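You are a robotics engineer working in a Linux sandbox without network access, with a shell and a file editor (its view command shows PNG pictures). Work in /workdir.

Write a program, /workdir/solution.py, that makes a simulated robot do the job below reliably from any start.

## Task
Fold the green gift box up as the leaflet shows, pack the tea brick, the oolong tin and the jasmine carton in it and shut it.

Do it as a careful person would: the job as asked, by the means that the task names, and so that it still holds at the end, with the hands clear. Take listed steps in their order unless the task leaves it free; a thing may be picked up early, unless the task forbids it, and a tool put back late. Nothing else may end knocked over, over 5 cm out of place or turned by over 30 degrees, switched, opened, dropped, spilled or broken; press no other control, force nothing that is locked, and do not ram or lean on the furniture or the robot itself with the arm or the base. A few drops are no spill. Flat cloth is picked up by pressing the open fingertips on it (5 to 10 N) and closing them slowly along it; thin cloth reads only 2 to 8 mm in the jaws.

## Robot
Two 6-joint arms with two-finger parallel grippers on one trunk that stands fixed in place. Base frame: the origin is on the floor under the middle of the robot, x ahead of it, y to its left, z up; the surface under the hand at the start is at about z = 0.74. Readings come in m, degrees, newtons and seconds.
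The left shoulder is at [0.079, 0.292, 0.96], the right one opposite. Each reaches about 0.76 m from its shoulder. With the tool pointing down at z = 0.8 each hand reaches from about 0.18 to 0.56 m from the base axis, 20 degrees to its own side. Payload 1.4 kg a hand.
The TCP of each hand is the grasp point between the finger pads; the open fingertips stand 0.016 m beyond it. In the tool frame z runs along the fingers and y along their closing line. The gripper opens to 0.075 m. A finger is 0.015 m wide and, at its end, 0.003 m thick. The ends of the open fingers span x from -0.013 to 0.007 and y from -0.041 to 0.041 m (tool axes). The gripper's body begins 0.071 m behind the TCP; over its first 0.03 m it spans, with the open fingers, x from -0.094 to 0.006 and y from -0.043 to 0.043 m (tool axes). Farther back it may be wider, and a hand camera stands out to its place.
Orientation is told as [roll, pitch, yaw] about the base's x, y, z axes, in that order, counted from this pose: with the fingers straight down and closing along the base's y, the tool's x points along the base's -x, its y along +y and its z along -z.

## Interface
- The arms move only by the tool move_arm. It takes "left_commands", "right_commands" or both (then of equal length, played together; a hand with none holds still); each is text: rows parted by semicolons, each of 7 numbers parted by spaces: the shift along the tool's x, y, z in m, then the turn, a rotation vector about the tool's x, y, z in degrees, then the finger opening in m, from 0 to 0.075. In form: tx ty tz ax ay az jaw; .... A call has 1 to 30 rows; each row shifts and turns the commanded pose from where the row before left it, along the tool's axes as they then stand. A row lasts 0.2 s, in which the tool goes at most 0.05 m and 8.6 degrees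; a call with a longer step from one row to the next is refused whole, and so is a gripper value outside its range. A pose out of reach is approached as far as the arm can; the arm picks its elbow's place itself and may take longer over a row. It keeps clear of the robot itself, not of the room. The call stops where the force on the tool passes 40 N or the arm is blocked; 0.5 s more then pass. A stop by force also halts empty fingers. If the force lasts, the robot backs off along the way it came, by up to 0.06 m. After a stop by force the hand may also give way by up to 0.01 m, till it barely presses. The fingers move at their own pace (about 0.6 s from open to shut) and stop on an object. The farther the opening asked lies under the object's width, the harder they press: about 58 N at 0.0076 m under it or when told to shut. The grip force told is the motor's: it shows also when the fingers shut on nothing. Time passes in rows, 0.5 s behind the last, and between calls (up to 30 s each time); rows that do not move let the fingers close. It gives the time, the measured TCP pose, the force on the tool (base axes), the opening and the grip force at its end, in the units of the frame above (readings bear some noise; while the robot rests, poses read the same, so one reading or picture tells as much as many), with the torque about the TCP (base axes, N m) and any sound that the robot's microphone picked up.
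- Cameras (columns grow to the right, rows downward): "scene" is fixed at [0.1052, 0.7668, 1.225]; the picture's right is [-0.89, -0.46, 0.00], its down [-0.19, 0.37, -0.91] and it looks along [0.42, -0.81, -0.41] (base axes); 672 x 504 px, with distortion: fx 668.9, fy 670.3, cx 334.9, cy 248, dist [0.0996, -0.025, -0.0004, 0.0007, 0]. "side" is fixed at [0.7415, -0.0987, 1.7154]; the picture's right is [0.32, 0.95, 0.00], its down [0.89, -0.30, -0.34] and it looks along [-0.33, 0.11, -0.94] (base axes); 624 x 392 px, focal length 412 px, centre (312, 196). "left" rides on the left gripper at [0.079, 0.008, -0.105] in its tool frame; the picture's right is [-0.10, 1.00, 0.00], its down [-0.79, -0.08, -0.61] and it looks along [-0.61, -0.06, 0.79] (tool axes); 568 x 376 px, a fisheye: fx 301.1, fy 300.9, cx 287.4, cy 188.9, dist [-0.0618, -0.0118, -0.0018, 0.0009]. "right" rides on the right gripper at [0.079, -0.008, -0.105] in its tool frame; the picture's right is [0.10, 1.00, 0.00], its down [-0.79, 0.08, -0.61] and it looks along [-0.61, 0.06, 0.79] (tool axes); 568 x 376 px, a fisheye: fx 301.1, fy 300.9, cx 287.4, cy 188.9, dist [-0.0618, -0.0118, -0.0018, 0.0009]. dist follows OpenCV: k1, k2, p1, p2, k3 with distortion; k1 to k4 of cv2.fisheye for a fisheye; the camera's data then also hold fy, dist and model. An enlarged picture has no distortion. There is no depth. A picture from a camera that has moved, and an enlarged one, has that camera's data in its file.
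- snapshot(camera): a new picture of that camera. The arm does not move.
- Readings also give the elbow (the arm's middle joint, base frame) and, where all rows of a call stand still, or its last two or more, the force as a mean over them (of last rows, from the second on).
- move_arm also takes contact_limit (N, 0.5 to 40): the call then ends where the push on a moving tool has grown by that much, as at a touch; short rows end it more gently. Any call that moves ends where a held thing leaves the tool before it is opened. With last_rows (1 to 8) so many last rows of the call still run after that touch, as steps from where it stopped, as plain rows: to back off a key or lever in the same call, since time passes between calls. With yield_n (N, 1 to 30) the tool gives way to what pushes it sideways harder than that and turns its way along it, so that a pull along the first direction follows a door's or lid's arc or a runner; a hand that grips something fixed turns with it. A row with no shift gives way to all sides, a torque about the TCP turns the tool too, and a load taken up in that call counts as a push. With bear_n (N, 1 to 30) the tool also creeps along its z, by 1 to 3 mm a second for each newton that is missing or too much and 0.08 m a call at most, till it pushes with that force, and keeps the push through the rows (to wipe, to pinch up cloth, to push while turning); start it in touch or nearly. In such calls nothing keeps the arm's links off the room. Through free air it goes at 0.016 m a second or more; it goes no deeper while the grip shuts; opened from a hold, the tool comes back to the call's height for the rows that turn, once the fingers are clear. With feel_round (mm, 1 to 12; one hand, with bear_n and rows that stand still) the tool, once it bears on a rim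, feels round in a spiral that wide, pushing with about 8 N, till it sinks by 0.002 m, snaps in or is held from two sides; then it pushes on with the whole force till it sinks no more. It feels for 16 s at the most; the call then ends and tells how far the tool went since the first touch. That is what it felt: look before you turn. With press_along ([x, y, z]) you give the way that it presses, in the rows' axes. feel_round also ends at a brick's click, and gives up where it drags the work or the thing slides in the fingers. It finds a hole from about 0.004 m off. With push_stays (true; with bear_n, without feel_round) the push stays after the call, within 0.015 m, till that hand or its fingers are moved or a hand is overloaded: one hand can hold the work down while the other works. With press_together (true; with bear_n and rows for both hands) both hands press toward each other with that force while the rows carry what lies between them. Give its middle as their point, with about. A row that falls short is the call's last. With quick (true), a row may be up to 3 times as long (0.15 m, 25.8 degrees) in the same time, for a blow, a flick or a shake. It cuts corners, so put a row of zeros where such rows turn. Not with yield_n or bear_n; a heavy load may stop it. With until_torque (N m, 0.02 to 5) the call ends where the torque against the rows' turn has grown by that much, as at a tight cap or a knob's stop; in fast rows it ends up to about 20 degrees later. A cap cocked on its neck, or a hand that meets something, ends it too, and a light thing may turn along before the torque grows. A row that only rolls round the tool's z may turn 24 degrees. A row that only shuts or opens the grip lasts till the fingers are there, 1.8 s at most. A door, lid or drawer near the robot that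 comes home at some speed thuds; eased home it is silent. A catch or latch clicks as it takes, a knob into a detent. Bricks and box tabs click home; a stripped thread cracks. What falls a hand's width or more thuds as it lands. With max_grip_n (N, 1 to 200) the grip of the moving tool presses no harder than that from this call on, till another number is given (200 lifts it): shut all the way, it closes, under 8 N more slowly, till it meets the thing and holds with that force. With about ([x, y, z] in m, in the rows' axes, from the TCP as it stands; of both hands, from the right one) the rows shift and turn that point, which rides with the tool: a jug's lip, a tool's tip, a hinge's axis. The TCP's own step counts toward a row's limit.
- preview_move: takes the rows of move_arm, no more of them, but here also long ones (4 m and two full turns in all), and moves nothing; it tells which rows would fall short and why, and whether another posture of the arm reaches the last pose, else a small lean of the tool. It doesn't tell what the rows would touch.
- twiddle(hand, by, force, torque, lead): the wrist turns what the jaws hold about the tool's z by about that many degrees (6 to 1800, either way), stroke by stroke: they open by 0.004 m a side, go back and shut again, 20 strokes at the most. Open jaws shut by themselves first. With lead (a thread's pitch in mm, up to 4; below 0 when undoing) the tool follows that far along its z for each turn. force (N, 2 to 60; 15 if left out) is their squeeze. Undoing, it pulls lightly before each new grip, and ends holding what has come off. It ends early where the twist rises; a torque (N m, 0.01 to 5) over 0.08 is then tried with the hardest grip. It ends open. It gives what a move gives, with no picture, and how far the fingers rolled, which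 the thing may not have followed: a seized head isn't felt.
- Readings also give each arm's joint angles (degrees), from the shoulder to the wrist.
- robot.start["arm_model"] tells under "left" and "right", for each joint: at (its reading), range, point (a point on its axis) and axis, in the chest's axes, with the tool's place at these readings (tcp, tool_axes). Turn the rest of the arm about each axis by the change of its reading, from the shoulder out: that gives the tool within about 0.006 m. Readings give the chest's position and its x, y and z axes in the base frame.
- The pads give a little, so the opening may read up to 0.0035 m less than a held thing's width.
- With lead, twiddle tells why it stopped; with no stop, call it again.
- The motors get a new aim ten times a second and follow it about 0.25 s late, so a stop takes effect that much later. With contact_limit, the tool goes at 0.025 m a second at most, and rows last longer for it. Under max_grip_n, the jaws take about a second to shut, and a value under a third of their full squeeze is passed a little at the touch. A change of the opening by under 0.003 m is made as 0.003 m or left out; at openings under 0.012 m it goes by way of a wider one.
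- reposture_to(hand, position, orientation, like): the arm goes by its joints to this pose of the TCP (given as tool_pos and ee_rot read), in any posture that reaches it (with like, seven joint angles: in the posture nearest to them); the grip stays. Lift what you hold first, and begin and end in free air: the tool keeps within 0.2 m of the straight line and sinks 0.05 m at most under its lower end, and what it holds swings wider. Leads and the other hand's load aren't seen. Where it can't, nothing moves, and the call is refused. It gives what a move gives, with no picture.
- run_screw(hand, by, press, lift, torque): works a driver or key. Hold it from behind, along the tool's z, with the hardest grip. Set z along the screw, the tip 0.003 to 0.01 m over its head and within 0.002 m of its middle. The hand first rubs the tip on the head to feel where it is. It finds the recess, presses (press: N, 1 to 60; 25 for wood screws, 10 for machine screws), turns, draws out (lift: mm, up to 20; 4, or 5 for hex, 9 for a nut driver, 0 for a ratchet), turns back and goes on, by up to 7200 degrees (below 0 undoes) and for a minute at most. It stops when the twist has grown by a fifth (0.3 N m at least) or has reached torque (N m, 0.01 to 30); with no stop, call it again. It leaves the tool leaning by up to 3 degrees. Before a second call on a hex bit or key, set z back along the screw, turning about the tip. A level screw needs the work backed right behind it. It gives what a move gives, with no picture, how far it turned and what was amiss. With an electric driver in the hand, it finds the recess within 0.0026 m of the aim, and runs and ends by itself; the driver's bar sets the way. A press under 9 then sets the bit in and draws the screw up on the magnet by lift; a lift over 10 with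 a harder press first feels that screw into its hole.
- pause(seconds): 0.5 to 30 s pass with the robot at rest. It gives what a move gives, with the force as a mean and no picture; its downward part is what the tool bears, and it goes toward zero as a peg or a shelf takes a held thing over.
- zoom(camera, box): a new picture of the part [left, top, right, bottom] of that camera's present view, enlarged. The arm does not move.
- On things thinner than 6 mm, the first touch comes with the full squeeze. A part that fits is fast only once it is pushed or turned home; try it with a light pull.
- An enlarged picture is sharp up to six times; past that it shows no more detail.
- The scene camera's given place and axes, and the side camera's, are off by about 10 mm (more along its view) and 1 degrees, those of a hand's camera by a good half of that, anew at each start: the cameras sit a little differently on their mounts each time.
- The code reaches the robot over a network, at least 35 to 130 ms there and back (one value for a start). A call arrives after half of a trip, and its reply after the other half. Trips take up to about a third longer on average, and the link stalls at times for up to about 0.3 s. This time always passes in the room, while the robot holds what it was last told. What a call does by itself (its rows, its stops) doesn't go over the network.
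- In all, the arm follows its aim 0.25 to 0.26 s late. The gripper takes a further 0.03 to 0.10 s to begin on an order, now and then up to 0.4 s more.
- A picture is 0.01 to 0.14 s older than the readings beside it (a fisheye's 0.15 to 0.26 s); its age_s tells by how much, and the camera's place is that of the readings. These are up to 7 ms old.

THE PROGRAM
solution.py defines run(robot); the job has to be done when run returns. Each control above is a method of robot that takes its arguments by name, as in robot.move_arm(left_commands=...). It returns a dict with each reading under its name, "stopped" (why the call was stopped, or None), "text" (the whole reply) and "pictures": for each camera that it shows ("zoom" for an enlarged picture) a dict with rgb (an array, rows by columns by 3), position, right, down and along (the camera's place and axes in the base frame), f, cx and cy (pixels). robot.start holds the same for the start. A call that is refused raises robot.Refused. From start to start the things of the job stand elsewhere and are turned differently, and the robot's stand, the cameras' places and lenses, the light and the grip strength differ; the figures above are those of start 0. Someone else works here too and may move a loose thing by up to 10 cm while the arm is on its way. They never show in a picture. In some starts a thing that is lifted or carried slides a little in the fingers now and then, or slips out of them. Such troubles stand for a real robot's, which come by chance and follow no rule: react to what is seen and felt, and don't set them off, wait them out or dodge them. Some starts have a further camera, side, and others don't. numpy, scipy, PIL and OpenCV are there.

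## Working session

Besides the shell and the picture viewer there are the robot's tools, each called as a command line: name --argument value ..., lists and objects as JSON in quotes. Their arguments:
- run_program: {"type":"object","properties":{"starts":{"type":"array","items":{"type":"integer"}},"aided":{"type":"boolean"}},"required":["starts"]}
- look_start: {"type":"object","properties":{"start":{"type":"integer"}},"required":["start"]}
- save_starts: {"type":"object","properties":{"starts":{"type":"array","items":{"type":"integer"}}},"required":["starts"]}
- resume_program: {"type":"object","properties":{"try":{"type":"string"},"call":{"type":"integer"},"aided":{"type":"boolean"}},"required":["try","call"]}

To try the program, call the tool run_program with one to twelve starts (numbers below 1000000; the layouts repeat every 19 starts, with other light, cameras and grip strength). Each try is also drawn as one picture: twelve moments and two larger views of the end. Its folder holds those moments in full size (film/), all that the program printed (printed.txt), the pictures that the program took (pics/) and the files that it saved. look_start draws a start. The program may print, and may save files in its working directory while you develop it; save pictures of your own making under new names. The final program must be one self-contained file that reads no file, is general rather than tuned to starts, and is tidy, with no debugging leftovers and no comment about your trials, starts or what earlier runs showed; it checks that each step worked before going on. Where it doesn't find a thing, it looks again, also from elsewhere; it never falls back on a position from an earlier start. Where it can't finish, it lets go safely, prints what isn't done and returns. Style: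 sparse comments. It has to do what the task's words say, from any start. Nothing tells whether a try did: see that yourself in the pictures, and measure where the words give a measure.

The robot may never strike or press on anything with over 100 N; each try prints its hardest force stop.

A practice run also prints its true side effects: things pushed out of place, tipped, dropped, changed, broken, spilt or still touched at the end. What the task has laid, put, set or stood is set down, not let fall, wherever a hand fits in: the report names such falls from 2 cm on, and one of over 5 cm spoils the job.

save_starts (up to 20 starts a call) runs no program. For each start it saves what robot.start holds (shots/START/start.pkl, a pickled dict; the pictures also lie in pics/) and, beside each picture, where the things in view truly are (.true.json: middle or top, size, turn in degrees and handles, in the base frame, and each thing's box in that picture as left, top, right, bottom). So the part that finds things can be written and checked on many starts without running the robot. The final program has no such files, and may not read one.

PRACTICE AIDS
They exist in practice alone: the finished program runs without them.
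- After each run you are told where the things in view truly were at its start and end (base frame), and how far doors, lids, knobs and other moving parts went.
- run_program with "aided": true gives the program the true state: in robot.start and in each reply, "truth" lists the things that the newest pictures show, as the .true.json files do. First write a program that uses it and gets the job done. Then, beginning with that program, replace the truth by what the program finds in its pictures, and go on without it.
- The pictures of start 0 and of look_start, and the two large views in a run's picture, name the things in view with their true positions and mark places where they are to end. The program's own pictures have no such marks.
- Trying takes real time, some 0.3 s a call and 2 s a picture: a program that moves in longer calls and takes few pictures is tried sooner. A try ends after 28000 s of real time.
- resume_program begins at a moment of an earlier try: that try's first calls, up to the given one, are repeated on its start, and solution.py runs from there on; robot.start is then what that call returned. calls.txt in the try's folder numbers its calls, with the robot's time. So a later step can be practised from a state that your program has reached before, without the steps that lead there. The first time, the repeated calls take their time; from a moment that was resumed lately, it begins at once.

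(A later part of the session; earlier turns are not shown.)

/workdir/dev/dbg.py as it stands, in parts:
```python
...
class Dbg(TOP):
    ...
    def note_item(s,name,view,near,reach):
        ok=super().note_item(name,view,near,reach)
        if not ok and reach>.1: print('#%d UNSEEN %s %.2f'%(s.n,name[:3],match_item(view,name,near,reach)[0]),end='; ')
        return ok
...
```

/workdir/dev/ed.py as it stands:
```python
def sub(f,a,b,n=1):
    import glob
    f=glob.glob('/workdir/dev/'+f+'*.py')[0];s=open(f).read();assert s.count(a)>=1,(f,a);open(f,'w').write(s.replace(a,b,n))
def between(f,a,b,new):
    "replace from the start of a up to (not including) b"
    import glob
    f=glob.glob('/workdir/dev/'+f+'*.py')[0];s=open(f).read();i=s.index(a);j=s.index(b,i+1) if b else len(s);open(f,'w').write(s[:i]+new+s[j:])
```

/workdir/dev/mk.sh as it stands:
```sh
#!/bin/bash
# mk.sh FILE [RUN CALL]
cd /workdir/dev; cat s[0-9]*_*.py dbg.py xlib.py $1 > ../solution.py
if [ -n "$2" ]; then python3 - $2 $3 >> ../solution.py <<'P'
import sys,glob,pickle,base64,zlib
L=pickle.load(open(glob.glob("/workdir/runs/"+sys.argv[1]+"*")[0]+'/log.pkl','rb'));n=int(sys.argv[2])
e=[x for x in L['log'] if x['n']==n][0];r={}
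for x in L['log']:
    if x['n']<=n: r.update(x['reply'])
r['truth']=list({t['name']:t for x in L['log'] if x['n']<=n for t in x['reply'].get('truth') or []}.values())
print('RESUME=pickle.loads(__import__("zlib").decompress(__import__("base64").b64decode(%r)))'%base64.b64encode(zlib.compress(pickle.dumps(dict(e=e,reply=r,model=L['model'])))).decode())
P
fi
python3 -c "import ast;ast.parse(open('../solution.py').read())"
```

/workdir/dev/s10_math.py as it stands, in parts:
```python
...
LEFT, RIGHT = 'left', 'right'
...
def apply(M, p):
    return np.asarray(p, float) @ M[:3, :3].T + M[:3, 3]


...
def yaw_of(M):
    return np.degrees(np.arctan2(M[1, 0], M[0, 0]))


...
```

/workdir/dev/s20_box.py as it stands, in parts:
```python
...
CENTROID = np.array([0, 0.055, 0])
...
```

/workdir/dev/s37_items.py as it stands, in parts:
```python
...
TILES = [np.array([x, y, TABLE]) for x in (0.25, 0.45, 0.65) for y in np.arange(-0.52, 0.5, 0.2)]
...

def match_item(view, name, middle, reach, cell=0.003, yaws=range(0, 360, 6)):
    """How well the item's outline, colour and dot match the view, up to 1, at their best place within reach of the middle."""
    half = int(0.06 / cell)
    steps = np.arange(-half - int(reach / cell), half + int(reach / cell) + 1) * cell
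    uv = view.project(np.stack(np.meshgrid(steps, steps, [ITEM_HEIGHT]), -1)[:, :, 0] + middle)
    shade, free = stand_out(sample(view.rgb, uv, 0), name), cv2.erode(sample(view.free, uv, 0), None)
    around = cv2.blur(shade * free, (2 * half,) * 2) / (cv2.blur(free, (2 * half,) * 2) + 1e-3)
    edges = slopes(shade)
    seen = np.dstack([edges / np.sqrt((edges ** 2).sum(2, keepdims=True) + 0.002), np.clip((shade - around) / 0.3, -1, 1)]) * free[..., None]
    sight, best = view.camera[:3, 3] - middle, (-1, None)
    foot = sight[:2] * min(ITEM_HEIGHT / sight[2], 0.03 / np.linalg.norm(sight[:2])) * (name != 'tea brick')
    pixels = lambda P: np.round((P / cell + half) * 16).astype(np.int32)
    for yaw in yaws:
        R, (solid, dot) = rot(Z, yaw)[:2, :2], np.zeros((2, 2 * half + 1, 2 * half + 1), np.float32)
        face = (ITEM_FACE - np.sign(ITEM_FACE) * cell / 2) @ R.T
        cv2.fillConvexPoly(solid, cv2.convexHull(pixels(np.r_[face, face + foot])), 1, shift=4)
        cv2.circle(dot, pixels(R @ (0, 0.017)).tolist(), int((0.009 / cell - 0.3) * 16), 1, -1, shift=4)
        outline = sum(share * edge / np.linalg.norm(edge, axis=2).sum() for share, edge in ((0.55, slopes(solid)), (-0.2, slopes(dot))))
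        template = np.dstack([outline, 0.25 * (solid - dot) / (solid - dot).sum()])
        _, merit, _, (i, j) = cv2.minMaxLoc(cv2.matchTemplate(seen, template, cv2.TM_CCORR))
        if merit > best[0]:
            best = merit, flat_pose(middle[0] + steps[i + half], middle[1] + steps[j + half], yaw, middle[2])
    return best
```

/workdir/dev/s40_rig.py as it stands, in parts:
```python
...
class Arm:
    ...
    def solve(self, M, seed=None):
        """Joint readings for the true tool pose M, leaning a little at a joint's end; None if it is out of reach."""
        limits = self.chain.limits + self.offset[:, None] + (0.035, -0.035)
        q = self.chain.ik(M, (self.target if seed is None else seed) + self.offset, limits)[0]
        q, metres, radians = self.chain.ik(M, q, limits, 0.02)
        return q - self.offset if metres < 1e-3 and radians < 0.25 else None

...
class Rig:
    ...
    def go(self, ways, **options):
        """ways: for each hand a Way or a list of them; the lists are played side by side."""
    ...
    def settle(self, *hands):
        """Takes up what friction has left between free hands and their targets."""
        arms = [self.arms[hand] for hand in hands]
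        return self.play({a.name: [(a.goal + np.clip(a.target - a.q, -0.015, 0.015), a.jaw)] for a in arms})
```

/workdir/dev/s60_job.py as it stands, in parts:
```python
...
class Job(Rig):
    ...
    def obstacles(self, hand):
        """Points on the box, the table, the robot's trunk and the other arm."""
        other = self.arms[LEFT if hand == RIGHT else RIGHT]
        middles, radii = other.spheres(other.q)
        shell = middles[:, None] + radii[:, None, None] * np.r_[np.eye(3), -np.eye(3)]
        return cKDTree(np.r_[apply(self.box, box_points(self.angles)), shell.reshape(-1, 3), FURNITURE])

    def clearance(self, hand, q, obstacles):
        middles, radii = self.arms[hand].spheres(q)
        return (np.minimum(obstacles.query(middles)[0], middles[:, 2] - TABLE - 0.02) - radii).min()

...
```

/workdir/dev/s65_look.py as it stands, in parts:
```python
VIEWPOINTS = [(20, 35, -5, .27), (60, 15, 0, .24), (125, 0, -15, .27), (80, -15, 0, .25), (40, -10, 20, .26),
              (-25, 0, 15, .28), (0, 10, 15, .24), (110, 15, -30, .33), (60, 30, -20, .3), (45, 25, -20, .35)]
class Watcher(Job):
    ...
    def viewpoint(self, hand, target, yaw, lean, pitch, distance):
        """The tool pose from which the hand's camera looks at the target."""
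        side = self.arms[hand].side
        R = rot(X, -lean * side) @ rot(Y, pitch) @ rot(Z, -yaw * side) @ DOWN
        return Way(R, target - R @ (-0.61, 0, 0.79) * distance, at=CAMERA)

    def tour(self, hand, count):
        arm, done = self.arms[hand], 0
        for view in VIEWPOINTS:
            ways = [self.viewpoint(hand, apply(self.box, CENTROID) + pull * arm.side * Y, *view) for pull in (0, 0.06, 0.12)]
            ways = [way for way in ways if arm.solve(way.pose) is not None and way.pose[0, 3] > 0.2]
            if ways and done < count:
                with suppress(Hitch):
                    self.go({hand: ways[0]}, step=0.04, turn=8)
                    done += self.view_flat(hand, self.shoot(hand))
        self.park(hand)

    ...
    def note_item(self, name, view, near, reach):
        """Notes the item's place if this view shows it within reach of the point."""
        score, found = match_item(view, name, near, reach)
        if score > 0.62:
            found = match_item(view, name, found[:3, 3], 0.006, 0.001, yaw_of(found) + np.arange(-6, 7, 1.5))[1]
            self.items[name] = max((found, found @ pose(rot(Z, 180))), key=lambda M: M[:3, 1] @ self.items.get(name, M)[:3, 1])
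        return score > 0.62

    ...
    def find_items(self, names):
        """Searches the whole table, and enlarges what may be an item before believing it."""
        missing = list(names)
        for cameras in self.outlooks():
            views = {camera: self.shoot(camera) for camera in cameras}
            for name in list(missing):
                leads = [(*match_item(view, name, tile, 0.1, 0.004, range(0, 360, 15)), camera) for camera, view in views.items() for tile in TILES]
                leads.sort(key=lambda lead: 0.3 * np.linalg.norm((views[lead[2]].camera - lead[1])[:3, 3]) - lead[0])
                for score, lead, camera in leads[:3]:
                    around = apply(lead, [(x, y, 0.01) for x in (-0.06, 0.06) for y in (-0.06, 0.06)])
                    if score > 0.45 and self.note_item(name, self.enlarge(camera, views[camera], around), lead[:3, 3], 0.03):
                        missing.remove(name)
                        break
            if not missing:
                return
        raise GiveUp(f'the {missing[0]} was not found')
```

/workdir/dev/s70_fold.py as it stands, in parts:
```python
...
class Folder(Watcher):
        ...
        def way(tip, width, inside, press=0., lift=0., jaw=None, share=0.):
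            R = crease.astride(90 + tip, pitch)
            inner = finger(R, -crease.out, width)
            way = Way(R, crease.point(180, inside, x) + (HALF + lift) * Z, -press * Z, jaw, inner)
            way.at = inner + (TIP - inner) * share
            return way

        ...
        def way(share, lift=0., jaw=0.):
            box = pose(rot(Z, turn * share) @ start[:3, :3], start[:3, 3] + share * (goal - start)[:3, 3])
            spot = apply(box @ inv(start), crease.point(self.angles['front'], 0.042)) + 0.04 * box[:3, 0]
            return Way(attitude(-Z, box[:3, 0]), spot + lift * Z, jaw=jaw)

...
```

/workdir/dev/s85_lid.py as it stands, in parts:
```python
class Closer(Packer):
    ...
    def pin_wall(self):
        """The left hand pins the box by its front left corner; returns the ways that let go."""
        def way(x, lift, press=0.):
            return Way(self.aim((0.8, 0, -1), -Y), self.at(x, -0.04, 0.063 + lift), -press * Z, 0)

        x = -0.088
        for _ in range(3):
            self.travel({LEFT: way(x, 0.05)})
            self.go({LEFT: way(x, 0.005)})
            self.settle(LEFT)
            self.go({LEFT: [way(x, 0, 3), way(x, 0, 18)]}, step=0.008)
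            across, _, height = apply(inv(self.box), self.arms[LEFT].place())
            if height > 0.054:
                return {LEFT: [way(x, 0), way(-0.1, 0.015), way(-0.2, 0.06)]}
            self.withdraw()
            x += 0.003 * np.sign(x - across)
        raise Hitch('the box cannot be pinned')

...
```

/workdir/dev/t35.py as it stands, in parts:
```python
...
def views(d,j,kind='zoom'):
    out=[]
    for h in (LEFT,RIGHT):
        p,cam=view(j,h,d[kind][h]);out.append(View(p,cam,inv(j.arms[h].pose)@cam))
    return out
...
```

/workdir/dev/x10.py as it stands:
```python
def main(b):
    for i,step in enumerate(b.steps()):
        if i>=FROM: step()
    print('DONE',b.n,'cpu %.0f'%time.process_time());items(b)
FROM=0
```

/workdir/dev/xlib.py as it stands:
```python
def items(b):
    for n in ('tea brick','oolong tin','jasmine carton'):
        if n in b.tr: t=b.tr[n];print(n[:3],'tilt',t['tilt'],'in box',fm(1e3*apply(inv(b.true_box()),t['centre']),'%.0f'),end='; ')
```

View /workdir/view/a.png

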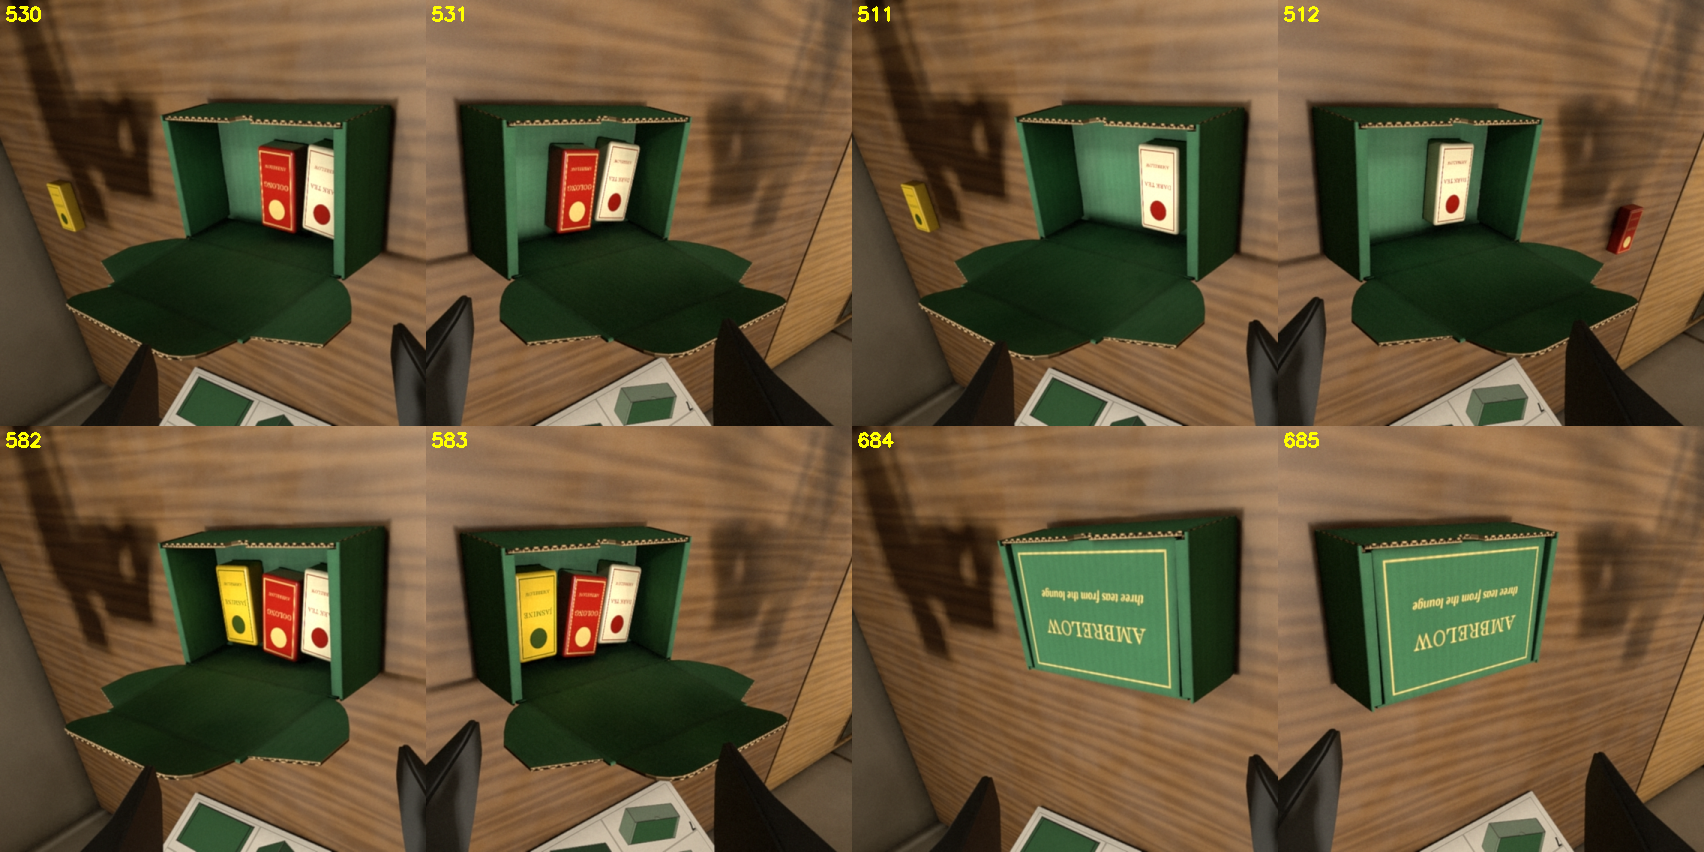

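```bash
cd /workdir/dev; python3 - <<'E'
from ed import *
sub('s37','def match_item(view, name, middle, reach, cell=0.003, yaws=range(0, 360, 6)):','def match_item(view, name, middle, reach, sides, cell=0.003, yaws=range(0, 360, 6)):')
sub('s37'," * (name != 'tea brick')"," * sides")
between('s65','        score, found = match_item(view, name, near, reach)','            self.items[name] = max','''        score, found, sides = max(((*match_item(view, name, near, reach, sides), sides) for sides in (0, 1)), key=lambda m: m[0])
        if score > 0.62:
            found = match_item(view, name, found[:3, 3], 0.006, sides, 0.001, yaw_of(found) + np.arange(-6, 7, 1.5))[1]
''')
sub('s65','''                leads = [(*match_item(view, name, tile, 0.1, 0.004, range(0, 360, 15)), camera) for camera, view in views.items() for tile in TILES]
''','''                leads = [(*match_item(view, name, tile, 0.1, name != 'tea brick', 0.004, range(0, 360, 15)), camera)
                         for camera, view in views.items() for tile in TILES]
''')
sub('dbg','match_item(view,name,near,reach)[0]','match_item(view,name,near,reach,0)[0]')
between('s65','        arm, done = self.arms[hand], 0','            if ways and done','''        arm, obstacles, done = self.arms[hand], self.obstacles(hand), 0
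        for view in VIEWPOINTS:
            ways = [self.viewpoint(hand, apply(self.box, CENTROID) + pull * arm.side * Y, *view) for pull in (0, 0.06, 0.12)]
            ways = [way for way in ways if (q := arm.solve(way.pose)) is not None and self.clearance(hand, q, obstacles) > 0.025]
''')
sub('s85','x = -0.088\n','x = -0.086\n')
sub('s85','''            self.settle(LEFT)
            self.go({LEFT: [way(x, 0, 3)''','''            self.settle(LEFT)
            self.settle(LEFT)
            self.go({LEFT: [way(x, 0, 3)''')
sub('s85','if height > 0.054:','if height > 0.052:')
E
./mk.sh x10.py
```

```text
(no output)
```

run_program --starts '[28,30,31,33,34,36,37,24]' --aided true

```text
start 28: the program ran to its end; ended at 1061 s after 617 calls; force stops 0; side effects: none; picture: runs/078_start28/film.png
truly, at the start (base frame, m): green gift box middle [0.364, 0.01, 0.741], turned -86.0 degrees; tea brick middle [0.348, 0.376, 0.75], turned 164.0 degrees; green gift box inside top [0.368, 0.011, 0.743], turned -86.0 degrees; oolong tin middle [0.493, 0.231, 0.751], turned -77.0 degrees; jasmine carton middle [0.315, -0.298, 0.751], turned -86.0 degrees; green gift box right front ear middle [0.291, -0.109, 0.741], turned to -0.0 degrees (shut 90.0, open 0.0); green gift box right outer wall middle [0.373, -0.112, 0.741], turned to -0.0 degrees (shut 90.0, open 0.0); green gift box right wall top middle [0.375, -0.144, 0.741], turned to 0.0 degrees (shut 90.0, open 0.0); green gift box front wall middle [0.282, 0.004, 0.741], turned to 0.0 degrees (shut 90.0, open 0.0); green gift box right inner wall middle [0.378, -0.176, 0.741], turned to 0.0 degrees (shut 90.0, open 0.0); green gift box right back ear middle [0.454, -0.097, 0.741], turned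 to 0.0 degrees (shut 90.0, open 0.0); green gift box back wall middle [0.447, 0.016, 0.741], turned to -0.0 degrees (shut 90.0, open 0.0); green gift box left inner wall middle [0.351, 0.196, 0.741], turned to 0.0 degrees (shut 90.0, open 0.0); green gift box left wall top middle [0.353, 0.165, 0.741], turned to 0.0 degrees (shut 90.0, open 0.0); green gift box left outer wall middle [0.355, 0.132, 0.741], turned to -0.0 degrees (shut 90.0, open 0.0); green gift box left front ear middle [0.275, 0.118, 0.741], turned to -0.0 degrees (shut 90.0, open 0.0)
truly, at the end (base frame, m): green gift box middle [0.367, -0.011, 0.741], turned -88.0 degrees; tea brick middle [0.377, 0.041, 0.753], turned 83.0 degrees; green gift box inside top [0.371, -0.011, 0.743], turned -88.0 degrees; oolong tin middle [0.371, -0.001, 0.754], turned -94.0 degrees; jasmine carton middle [0.377, -0.052, 0.754], turned -88.0 degrees; green gift box right wall top middle [0.37, -0.101, 0.8], turned to 80.4 degrees (shut 90.0, open 0.0); green gift box left wall top middle [0.364, 0.079, 0.8], turned to 81.0 degrees (shut 90.0, open 0.0); green gift box right front ear middle [0.34, -0.102, 0.769], turned to 89.5 degrees (shut 90.0, open 0.0); green gift box right outer wall middle [0.37, -0.105, 0.771], turned to 89.6 degrees (shut 90.0, open 0.0); green gift box right lid wing middle [0.371, -0.092, 0.776], turned to 93.3 degrees (shut 90.0, open 0.0); green gift box right inner wall middle [0.37, -0.098, 0.772], turned to 98.8 degrees (shut 90.0, open 0.0); green gift box left outer wall middle [0.363, 0.082, 0.771], turned to 89.6 degrees (shut 90.0, open 0.0); green gift box left lid wing middle [0.365, 0.07, 0.776], turned to 93.1 degrees (shut 90.0, open 0.0); green gift box left front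 ear middle [0.333, 0.078, 0.769], turned to 89.5 degrees (shut 90.0, open 0.0); green gift box left inner wall middle [0.364, 0.075, 0.772], turned to 98.2 degrees (shut 90.0, open 0.0); green gift box left back ear middle [0.393, 0.08, 0.769], turned to 89.5 degrees (shut 90.0, open 0.0)
truly, parts that move: green gift box right front ear turns from 90 (shut) to 0 (open) degrees: -0 at the start, -25.2 to 146.6 on the way, 89.5 at the end; green gift box right outer wall turns from 90 (shut) to 0 (open) degrees: -0 at the start, -0 to 90.5 on the way, 89.6 at the end; green gift box right wall top turns from 90 (shut) to 0 (open) degrees: 0 at the start, 0 to 98.4 on the way, 80.4 at the end; green gift box front wall turns from 90 (shut) to 0 (open) degrees: 0 at the start, 0 to 147.2 on the way, 89.3 at the end; green gift box right inner wall turns from 90 (shut) to 0 (open) degrees: 0 at the start, 0 to 112.2 on the way, 98.8 at the end; green gift box right back ear turns from 90 (shut) to 0 (open) degrees: 0 at the start, -37.9 to 150.9 on the way, 89.5 at the end; green gift box back wall turns from 90 (shut) to 0 (open) degrees: -0 at the start, -0.1 to 149.3 on the way, 91.1 at the end; green gift box left inner wall turns from 90 (shut) to 0 (open) degrees: 0 at the start, 0 to 106.5 on the way, 98.2 at the end
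#34 found(5) tea -8 -2 ool -6 6 jas 3 5; #34 take tea 180/15; #47 take jas 0/0; #60 take ool 0/15; #155 402 -4 -175 fix -1 5 -0; misfit 0.6 3 sights 1/0.2 2/0.2
#171 tuck=4; #187 tuck=12; #204 back=55 lid=5 Rbe=3; #233 back=89 lid=-0 Lbe=-18 Rbe=-19; #249 front=3 back=85; #265 403 -8 -176 front=12 back=77 Lbe=-21; #281 front=21; #308 401 -10 -175 front=89 back=73 Lfe=-10 Rfe=-11 Lbe=-18; #321 368 -2 -90; #346 front=78 Lfe=-2 Rfe=89 Rbe=91 Lfe!-2/-11; #371 Lfe=90 Lbe=89; #405 click, click; #415 367 0 -89 front=90 back=88 Rout=91 Rtop=84 Rinn=96; #446 click, click; #456 Lout=90 Ltop=84 Linn=96; #456 take tea 0/30; #475; in -34 5; #475 take ool 0/30; #494; in -3 1; #494 take jas 0/30; #513 368 -5 -88; in 38 7; #536 tuck=9 Rwin=95; #559 Lwin=95 Rwin=91 ag0.77; #584 lid=-13 tuck=66 Lwin=91 ag0.79; #617 lid=93 tuck=87 ag0.71; DONE 617 cpu 118
tea tilt 0 in box -52 12 13; ool tilt 0 in box -10 4 14; jas tilt 0 in box 41 9 14;

start 30: the program ran to its end; ended at 1170 s after 658 calls; force stops 0; side effects: none; picture: runs/078_start30/film.png
truly, at the start (base frame, m): green gift box middle [0.332, -0.009, 0.741], turned -64.0 degrees; tea brick middle [0.443, 0.242, 0.75], turned -59.0 degrees; green gift box inside top [0.336, -0.007, 0.743], turned -64.0 degrees; oolong tin middle [0.321, 0.439, 0.751], turned 135.0 degrees; jasmine carton middle [0.371, -0.31, 0.751], turned 163.0 degrees; green gift box right front ear middle [0.309, -0.147, 0.741], turned to -0.0 degrees (shut 90.0, open 0.0); green gift box right outer wall middle [0.386, -0.119, 0.741], turned to -0.0 degrees (shut 90.0, open 0.0); green gift box right wall top middle [0.4, -0.148, 0.741], turned to 0.0 degrees (shut 90.0, open 0.0); green gift box front wall middle [0.258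, -0.045, 0.741], turned to 0.0 degrees (shut 90.0, open 0.0); green gift box right inner wall middle [0.414, -0.177, 0.741], turned to 0.0 degrees (shut 90.0, open 0.0); green gift box right back ear middle [0.455, -0.075, 0.741], turned to 0.0 degrees (shut 90.0, open 0.0); green gift box back wall middle [0.407, 0.028, 0.741], turned to -0.0 degrees (shut 90.0, open 0.0); green gift box left back ear middle [0.356, 0.129, 0.741], turned to 0.0 degrees (shut 90.0, open 0.0); green gift box left inner wall middle [0.25, 0.159, 0.741], turned to 0.0 degrees (shut 90.0, open 0.0); green gift box left wall top middle [0.264, 0.13, 0.741], turned to 0.0 degrees (shut 90.0, open 0.0); green gift box left front ear middle [0.209, 0.057, 0.741], turned to -0.0 degrees (shut 90.0, open 0.0)
truly, at the end (base frame, m): green gift box middle [0.375, 0.013, 0.741], turned -85.0 degrees; tea brick middle [0.385, 0.065, 0.753], turned -95.0 degrees; green gift box inside top [0.379, 0.013, 0.743], turned -85.0 degrees; oolong tin middle [0.382, 0.023, 0.754], turned 88.0 degrees; jasmine carton middle [0.378, -0.029, 0.754], turned 95.0 degrees; green gift box right wall top middle [0.383, -0.077, 0.8], turned to 82.1 degrees (shut 90.0, open 0.0); green gift box left wall top middle [0.367, 0.103, 0.8], turned to 82.1 degrees (shut 90.0, open 0.0); green gift box right front ear middle [0.352, -0.08, 0.769], turned to 89.5 degrees (shut 90.0, open 0.0); green gift box right outer wall middle [0.383, -0.08, 0.771], turned to 89.6 degrees (shut 90.0, open 0.0); green gift box right lid wing middle [0.383, -0.067, 0.776], turned to 93.6 degrees (shut 90.0, open 0.0); green gift box right inner wall middle [0.382, -0.073, 0.772], turned to 97.1 degrees (shut 90.0, open 0.0); green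 gift box left outer wall middle [0.367, 0.106, 0.771], turned to 89.6 degrees (shut 90.0, open 0.0); green gift box left front ear middle [0.337, 0.1, 0.769], turned to 89.5 degrees (shut 90.0, open 0.0); green gift box left lid wing middle [0.369, 0.093, 0.776], turned to 94.6 degrees (shut 90.0, open 0.0); green gift box left inner wall middle [0.368, 0.099, 0.772], turned to 97.1 degrees (shut 90.0, open 0.0); green gift box left back ear middle [0.397, 0.105, 0.769], turned to 89.5 degrees (shut 90.0, open 0.0)
truly, parts that move: green gift box right front ear turns from 90 (shut) to 0 (open) degrees: -0 at the start, -27.8 to 144 on the way, 89.5 at the end; green gift box right outer wall turns from 90 (shut) to 0 (open) degrees: -0 at the start, -0 to 90.5 on the way, 89.6 at the end; green gift box right wall top turns from 90 (shut) to 0 (open) degrees: 0 at the start, 0 to 99 on the way, 82.1 at the end; green gift box front wall turns from 90 (shut) to 0 (open) degrees: 0 at the start, -0.1 to 148.5 on the way, 89.3 at the end; green gift box right inner wall turns from 90 (shut) to 0 (open) degrees: 0 at the start, 0 to 105.3 on the way, 97.1 at the end; green gift box right back ear turns from 90 (shut) to 0 (open) degrees: 0 at the start, -38.6 to 151.4 on the way, 89.5 at the end; green gift box back wall turns from 90 (shut) to 0 (open) degrees: -0 at the start, -0.1 to 149.5 on the way, 91 at the end; green gift box left back ear turns from 90 (shut) to 0 (open) degrees: 0 at the start, -38.6 to 149.5 on the way, 89.5 at the end
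#34 found(5) tea 1 -18 ool 16 -24 jas -24 -14; #34 take jas 180/15; #47 take tea 180/15; #162 359 -3 -180 fix -7 -15 -0; misfit 0.8 11 sights 1/0.3 1/0.2
#178 tuck=4 ERR 0.5 -0.5 -3.1; #194 tuck=9 ERR -0.5 -0.1 -3.5; #210 tuck=18 ERR 0.2 -0.6 -3.7; #227 back=56 lid=3 tuck=-0 tuck!-0/19; #255 back=88 lid=0 tuck=16 Lbe=-19 Rbe=-19; #271 front=6; #287 front=15 back=74; #303 front=22 ERR 0.1 -0.7 -3.7; #328 front=88 Lfe=-12 Rfe=-12 Lbe=-14 Rbe=-14; #341 366 1 -90 back=77 ERR 1.6 -0.9 -3.6; #366 front=79 Rfe=87 Rbe=91 ERR 1.0 -0.6 -3.6; #391 back=74 Lfe=91 Lbe=89 ERR -0.1 -0.8 -3.6; #422 click, click; #432 front=89 back=88 Rfe=90 Rout=91 Rtop=84 Rinn=96; #460 click, click; #471 Lout=91 Ltop=84 Linn=96 ERR 1.8 -0.8 -3.2; #471 take tea 0/30; #490 ERR 1.5 -0.4 -3.3; in -34 8; #490 take ool 180/30; #512 lid=-2 ERR 1.4 -0.3 -3.3; in -5 5; #512 take jas 0/30; #531 ERR 0.5 -1.3 -3.2; in 46 -3; #554 tuck=10 Rwin=95; #577 Lwin=97 Rwin=91 ERR 1.0 -1.5 -3.7; #602 lid=-11 tuck=65 Lwin=91 Lwin!91/96; #624 lid=-2 Lwin!91/96; #658 370 -3 -88 lid=93 tuck=86 ag0.74 ERR 2.2 -1.4 -3.4; DONE 658 cpu 126
tea tilt 0 in box -51 14 13; ool tilt 0 in box -9 8 14; jas tilt 0 in box 42 -1 14;

start 31: the program ran to its end; ended at 1091 s after 620 calls; force stops 0; side effects: none; picture: runs/078_start31/film.png
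truly, at the start (base frame, m): green gift box middle [0.44, -0.048, 0.741], turned -104.0 degrees; tea brick middle [0.539, 0.261, 0.75], turned -2.0 degrees; green gift box inside top [0.444, -0.048, 0.743], turned -104.0 degrees; oolong tin middle [0.648, 0.217, 0.751], turned 87.0 degrees; jasmine carton middle [0.554, -0.305, 0.751], turned -167.0 degrees; green gift box right front ear middle [0.334, -0.139, 0.741], turned to -0.0 degrees (shut 90.0, open 0.0); green gift box right wall top middle [0.404, -0.198, 0.741], turned to 0.0 degrees (shut 90.0, open 0.0); green gift box right outer wall middle [0.412, -0.167, 0.741], turned to -0.0 degrees (shut 90.0, open 0.0); green gift box right inner wall middle [0.397, -0.229, 0.741], turned to 0.0 degrees (shut 90.0, open 0.0); green gift box front wall middle [0.36, -0.028, 0.741], turned to 0.0 degrees (shut 90.0, open 0.0); green gift box left front ear middle [0.388, 0.082, 0.741], turned to -0.0 degrees (shut 90.0, open 0.0); green gift box right back ear middle [0.493, -0.177, 0.741], turned to 0.0 degrees (shut 90.0, open 0.0); green gift box left wall top middle [0.477, 0.103, 0.741], turned to 0.0 degrees (shut 90.0, open 0.0); green gift box left inner wall middle [0.484, 0.134, 0.741], turned to 0.0 degrees (shut 90.0, open 0.0); green gift box left outer wall middle [0.469, 0.072, 0.741], turned to -0.0 degrees (shut 90.0, open 0.0); green gift box back wall middle [0.521, -0.067, 0.741], turned to -0.0 degrees (shut 90.0, open 0.0)
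truly, at the end (base frame, m): green gift box middle [0.373, -0.007, 0.741], turned -91.0 degrees; tea brick middle [0.383, 0.045, 0.753], turned -101.0 degrees; green gift box inside top [0.377, -0.007, 0.743], turned -91.0 degrees; oolong tin middle [0.379, 0.003, 0.754], turned 83.0 degrees; jasmine carton middle [0.369, -0.049, 0.754], turned -91.0 degrees; green gift box right wall top middle [0.371, -0.097, 0.8], turned to 80.5 degrees (shut 90.0, open 0.0); green gift box left wall top middle [0.374, 0.083, 0.8], turned to 81.6 degrees (shut 90.0, open 0.0); green gift box left front ear middle [0.343, 0.084, 0.769], turned to 89.5 degrees (shut 90.0, open 0.0); green gift box right outer wall middle [0.371, -0.1, 0.771], turned to 89.6 degrees (shut 90.0, open 0.0); green gift box right front ear middle [0.341, -0.097, 0.769], turned to 89.5 degrees (shut 90.0, open 0.0); green gift box left outer wall middle [0.374, 0.087, 0.771], turned to 89.6 degrees (shut 90.0, open 0.0); green gift box right lid wing middle [0.372, -0.087, 0.776], turned to 93.8 degrees (shut 90.0, open 0.0); green gift box left lid wing middle [0.375, 0.075, 0.776], turned to 90.4 degrees (shut 90.0, open 0.0); green gift box right inner wall middle [0.371, -0.093, 0.772], turned to 98.7 degrees (shut 90.0, open 0.0); green gift box left inner wall middle [0.374, 0.08, 0.772], turned to 97.6 degrees (shut 90.0, open 0.0); green gift box right back ear middle [0.401, -0.097, 0.769], turned to 89.5 degrees (shut 90.0, open 0.0)
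truly, parts that move: green gift box right front ear turns from 90 (shut) to 0 (open) degrees: -0 at the start, -30 to 147.2 on the way, 89.5 at the end; green gift box right wall top turns from 90 (shut) to 0 (open) degrees: 0 at the start, 0 to 99.2 on the way, 80.5 at the end; green gift box right outer wall turns from 90 (shut) to 0 (open) degrees: -0 at the start, -0.1 to 90.5 on the way, 89.6 at the end; green gift box right inner wall turns from 90 (shut) to 0 (open) degrees: 0 at the start, 0 to 109.4 on the way, 98.7 at the end; green gift box front wall turns from 90 (shut) to 0 (open) degrees: 0 at the start, 0 to 149 on the way, 89.3 at the end; green gift box left front ear turns from 90 (shut) to 0 (open) degrees: -0 at the start, -30 to 150.6 on the way, 89.5 at the end; green gift box right back ear turns from 90 (shut) to 0 (open) degrees: 0 at the start, -46.6 to 155.2 on the way, 89.5 at the end; green gift box left wall top turns from 90 (shut) to 0 (open) degrees: 0 at the start, -0.2 to 98.7 on the way, 81.6 at the end
#34 found(5) tea -6 -1 ool -4 2 jas -2 11; #34 take jas 0/15; #50 take tea 0/15; #63 take ool 180/15; #160 400 -1 -177 fix -3 4 -0; misfit 0.6 4 sights 1/0.3 2/0.2
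#176 tuck=7; #192 tuck=18; #209 back=58 tuck=21; #238 back=90 tuck=16 Lbe=-24 Rbe=-24; #254 front=7; #270 front=13 back=76; #286 front=21; #314 front=89 Lfe=-14 Rfe=-14 Lbe=-18; #327 369 1 -90; #352 front=79 Rfe=89 Rbe=94; #377 Lfe=91 Lbe=88; #410 click, click; #420 front=89 back=88 Rbe=90 Rout=91 Rtop=84 Rinn=96; #450 click, click; #460 Lout=90 Ltop=84 Linn=96; #460 take tea 0/30; #479; in -34 4; #479 take ool 0/30; #498; in -5 2; #498 take jas 0/30; #517 373 -3 -89; in 40 -5; #539 tuck=9 Rwin=95; #562 Lwin=92 Rwin=91; #587 371 -4 -91 lid=-12 tuck=65; #620 lid=93 tuck=86 ag0.76; DONE 620 cpu 113
tea tilt 0 in box -52 9 13; ool tilt 0 in box -10 6 14; jas tilt 0 in box 42 -3 14;

start 33: the program ran to its end; ended at 1062 s after 615 calls; force stops 0; side effects: none; picture: runs/078_start33/film.png
truly, at the start (base frame, m): green gift box middle [0.296, 0.092, 0.741], turned -116.0 degrees; tea brick middle [0.455, 0.312, 0.75], turned 76.0 degrees; green gift box inside top [0.3, 0.091, 0.743], turned -116.0 degrees; oolong tin middle [0.356, 0.347, 0.751], turned 99.0 degrees; jasmine carton middle [0.308, -0.155, 0.751], turned -27.0 degrees; green gift box right outer wall middle [0.242, -0.017, 0.741], turned to -0.0 degrees (shut 90.0, open 0.0); green gift box right wall top middle [0.227, -0.046, 0.741], turned to 0.0 degrees (shut 90.0, open 0.0); green gift box right back ear middle [0.319, -0.046, 0.741], turned to 0.0 degrees (shut 90.0, open 0.0); green gift box right inner wall middle [0.213, -0.075, 0.741], turned to 0.0 degrees (shut 90.0, open 0.0); green gift box left inner wall middle [0.379, 0.26, 0.741], turned to 0.0 degrees (shut 90.0, open 0.0); green gift box left front ear middle [0.274, 0.231, 0.741], turned to -0.0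 degrees (shut 90.0, open 0.0); green gift box left wall top middle [0.365, 0.231, 0.741], turned to 0.0 degrees (shut 90.0, open 0.0); green gift box right front ear middle [0.173, 0.027, 0.741], turned to -0.0 degrees (shut 90.0, open 0.0); green gift box left outer wall middle [0.351, 0.202, 0.741], turned to -0.0 degrees (shut 90.0, open 0.0); green gift box right lid wing middle [0.398, -0.073, 0.741], turned to 0.0 degrees (shut 90.0, open 0.0); green gift box back wall middle [0.371, 0.055, 0.741], turned to -0.0 degrees (shut 90.0, open 0.0)
truly, at the end (base frame, m): green gift box middle [0.371, -0.006, 0.741], turned -89.0 degrees; tea brick middle [0.383, 0.047, 0.753], turned 78.0 degrees; oolong tin middle [0.377, 0.002, 0.754], turned 84.0 degrees; jasmine carton middle [0.368, -0.049, 0.754], turned -89.0 degrees; green gift box right wall top middle [0.372, -0.096, 0.8], turned to 80.6 degrees (shut 90.0, open 0.0); green gift box left wall top middle [0.37, 0.085, 0.8], turned to 82.3 degrees (shut 90.0, open 0.0); green gift box right front ear middle [0.341, -0.096, 0.769], turned to 89.5 degrees (shut 90.0, open 0.0); green gift box right outer wall middle [0.372, -0.099, 0.771], turned to 89.6 degrees (shut 90.0, open 0.0); green gift box right lid wing middle [0.372, -0.086, 0.776], turned to 93.8 degrees (shut 90.0, open 0.0); green gift box right inner wall middle [0.372, -0.092, 0.772], turned to 98.6 degrees (shut 90.0, open 0.0); green gift box left outer wall middle [0.37, 0.088, 0.771], turned to 89.6 degrees (shut 90.0, open 0.0); green gift box left front ear middle [0.339, 0.084, 0.769], turned to 89.5 degrees (shut 90.0, open 0.0); green gift box left lid wing middle [0.371, 0.076, 0.776], turned to 91.4 degrees (shut 90.0, open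 0.0); green gift box left inner wall middle [0.37, 0.081, 0.772], turned to 96.9 degrees (shut 90.0, open 0.0); green gift box right back ear middle [0.401, -0.095, 0.769], turned to 89.5 degrees (shut 90.0, open 0.0); green gift box left back ear middle [0.399, 0.085, 0.769], turned to 89.5 degrees (shut 90.0, open 0.0)
truly, parts that move: green gift box right outer wall turns from 90 (shut) to 0 (open) degrees: -0 at the start, -0 to 90.5 on the way, 89.6 at the end; green gift box right wall top turns from 90 (shut) to 0 (open) degrees: 0 at the start, 0 to 97.1 on the way, 80.6 at the end; green gift box right back ear turns from 90 (shut) to 0 (open) degrees: 0 at the start, -37.6 to 150.1 on the way, 89.5 at the end; green gift box right inner wall turns from 90 (shut) to 0 (open) degrees: 0 at the start, 0 to 109.1 on the way, 98.6 at the end; green gift box left inner wall turns from 90 (shut) to 0 (open) degrees: 0 at the start, 0 to 109.3 on the way, 96.9 at the end; green gift box left front ear turns from 90 (shut) to 0 (open) degrees: -0 at the start, -18.2 to 148.4 on the way, 89.5 at the end; green gift box left wall top turns from 90 (shut) to 0 (open) degrees: 0 at the start, 0 to 99.4 on the way, 82.3 at the end; green gift box right front ear turns from 90 (shut) to 0 (open) degrees: -0 at the start, -18.2 to 144.6 on the way, 89.5 at the end
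#34 found(5) tea -10 1 ool -7 -5 jas -2 4; #34 take ool 180/15; #47 take tea 180/15; #60 take jas 180/15; #154 346 -3 -179 fix -3 2 -0; misfit 0.7 7 sights 2/0.4 1/0.2
#170 tuck=4; #186 tuck=11; #203 back=57; #230 back=88 Lbe=-19 Rbe=-19; #246 front=6; #262 front=13 back=75; #278 front=21; #303 front=86 Lfe=-6 Rfe=-7 Lbe=-15 Rbe=-16; #316 365 0 -90; #341 front=76 Rfe=88 Rbe=90; #366 Lfe=89 Lbe=89; #398 click, click; #408 front=90 back=88 Rout=90 Rtop=84 Rinn=96; #437 click, click; #447 Lout=90 Ltop=84 Linn=96; #447 take tea 0/30; #466; in -35 11; #466 take ool 0/30; #485; in -5 5; #485 take jas 0/30; #504; in 44 -3; #527 tuck=8 Rwin=95; #550 Lwin=93 Rwin=91; HITCH #555 None None
#582 lid=-12 tuck=65; #615 lid=93 tuck=88 ag0.74; DONE 615 cpu 109
tea tilt 0 in box -53 13 13; ool tilt 0 in box -8 6 14; jas tilt 0 in box 43 -4 14;

start 34: the program ran to its end; ended at 1157 s after 694 calls; force stops 0; side effects: none; picture: runs/078_start34/film.png
truly, at the start (base frame, m): green gift box middle [0.35, -0.077, 0.741], turned -64.0 degrees; tea brick middle [0.38, 0.293, 0.75], turned -161.0 degrees; green gift box inside top [0.353, -0.076, 0.743], turned -64.0 degrees; oolong tin middle [0.498, 0.216, 0.751], turned -68.0 degrees; jasmine carton middle [0.279, -0.487, 0.751], turned -74.0 degrees; green gift box right outer wall middle [0.403, -0.188, 0.741], turned to -0.0 degrees (shut 90.0, open 0.0); green gift box right wall top middle [0.417, -0.217, 0.741], turned to 0.0 degrees (shut 90.0, open 0.0); green gift box left wall top middle [0.283, 0.062, 0.741], turned to 0.0 degrees (shut 90.0, open 0.0); green gift box left back ear middle [0.374, 0.06, 0.741], turned to 0.0 degrees (shut 90.0, open 0.0); green gift box right front ear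 middle [0.326, -0.215, 0.741], turned to -0.0 degrees (shut 90.0, open 0.0); green gift box left inner wall middle [0.269, 0.091, 0.741], turned to 0.0 degrees (shut 90.0, open 0.0); green gift box left outer wall middle [0.297, 0.033, 0.741], turned to -0.0 degrees (shut 90.0, open 0.0); green gift box right inner wall middle [0.431, -0.245, 0.741], turned to 0.0 degrees (shut 90.0, open 0.0); green gift box right back ear middle [0.473, -0.144, 0.741], turned to 0.0 degrees (shut 90.0, open 0.0); green gift box left lid wing middle [0.454, 0.087, 0.741], turned to 0.0 degrees (shut 90.0, open 0.0); green gift box front wall middle [0.275, -0.113, 0.741], turned to 0.0 degrees (shut 90.0, open 0.0)
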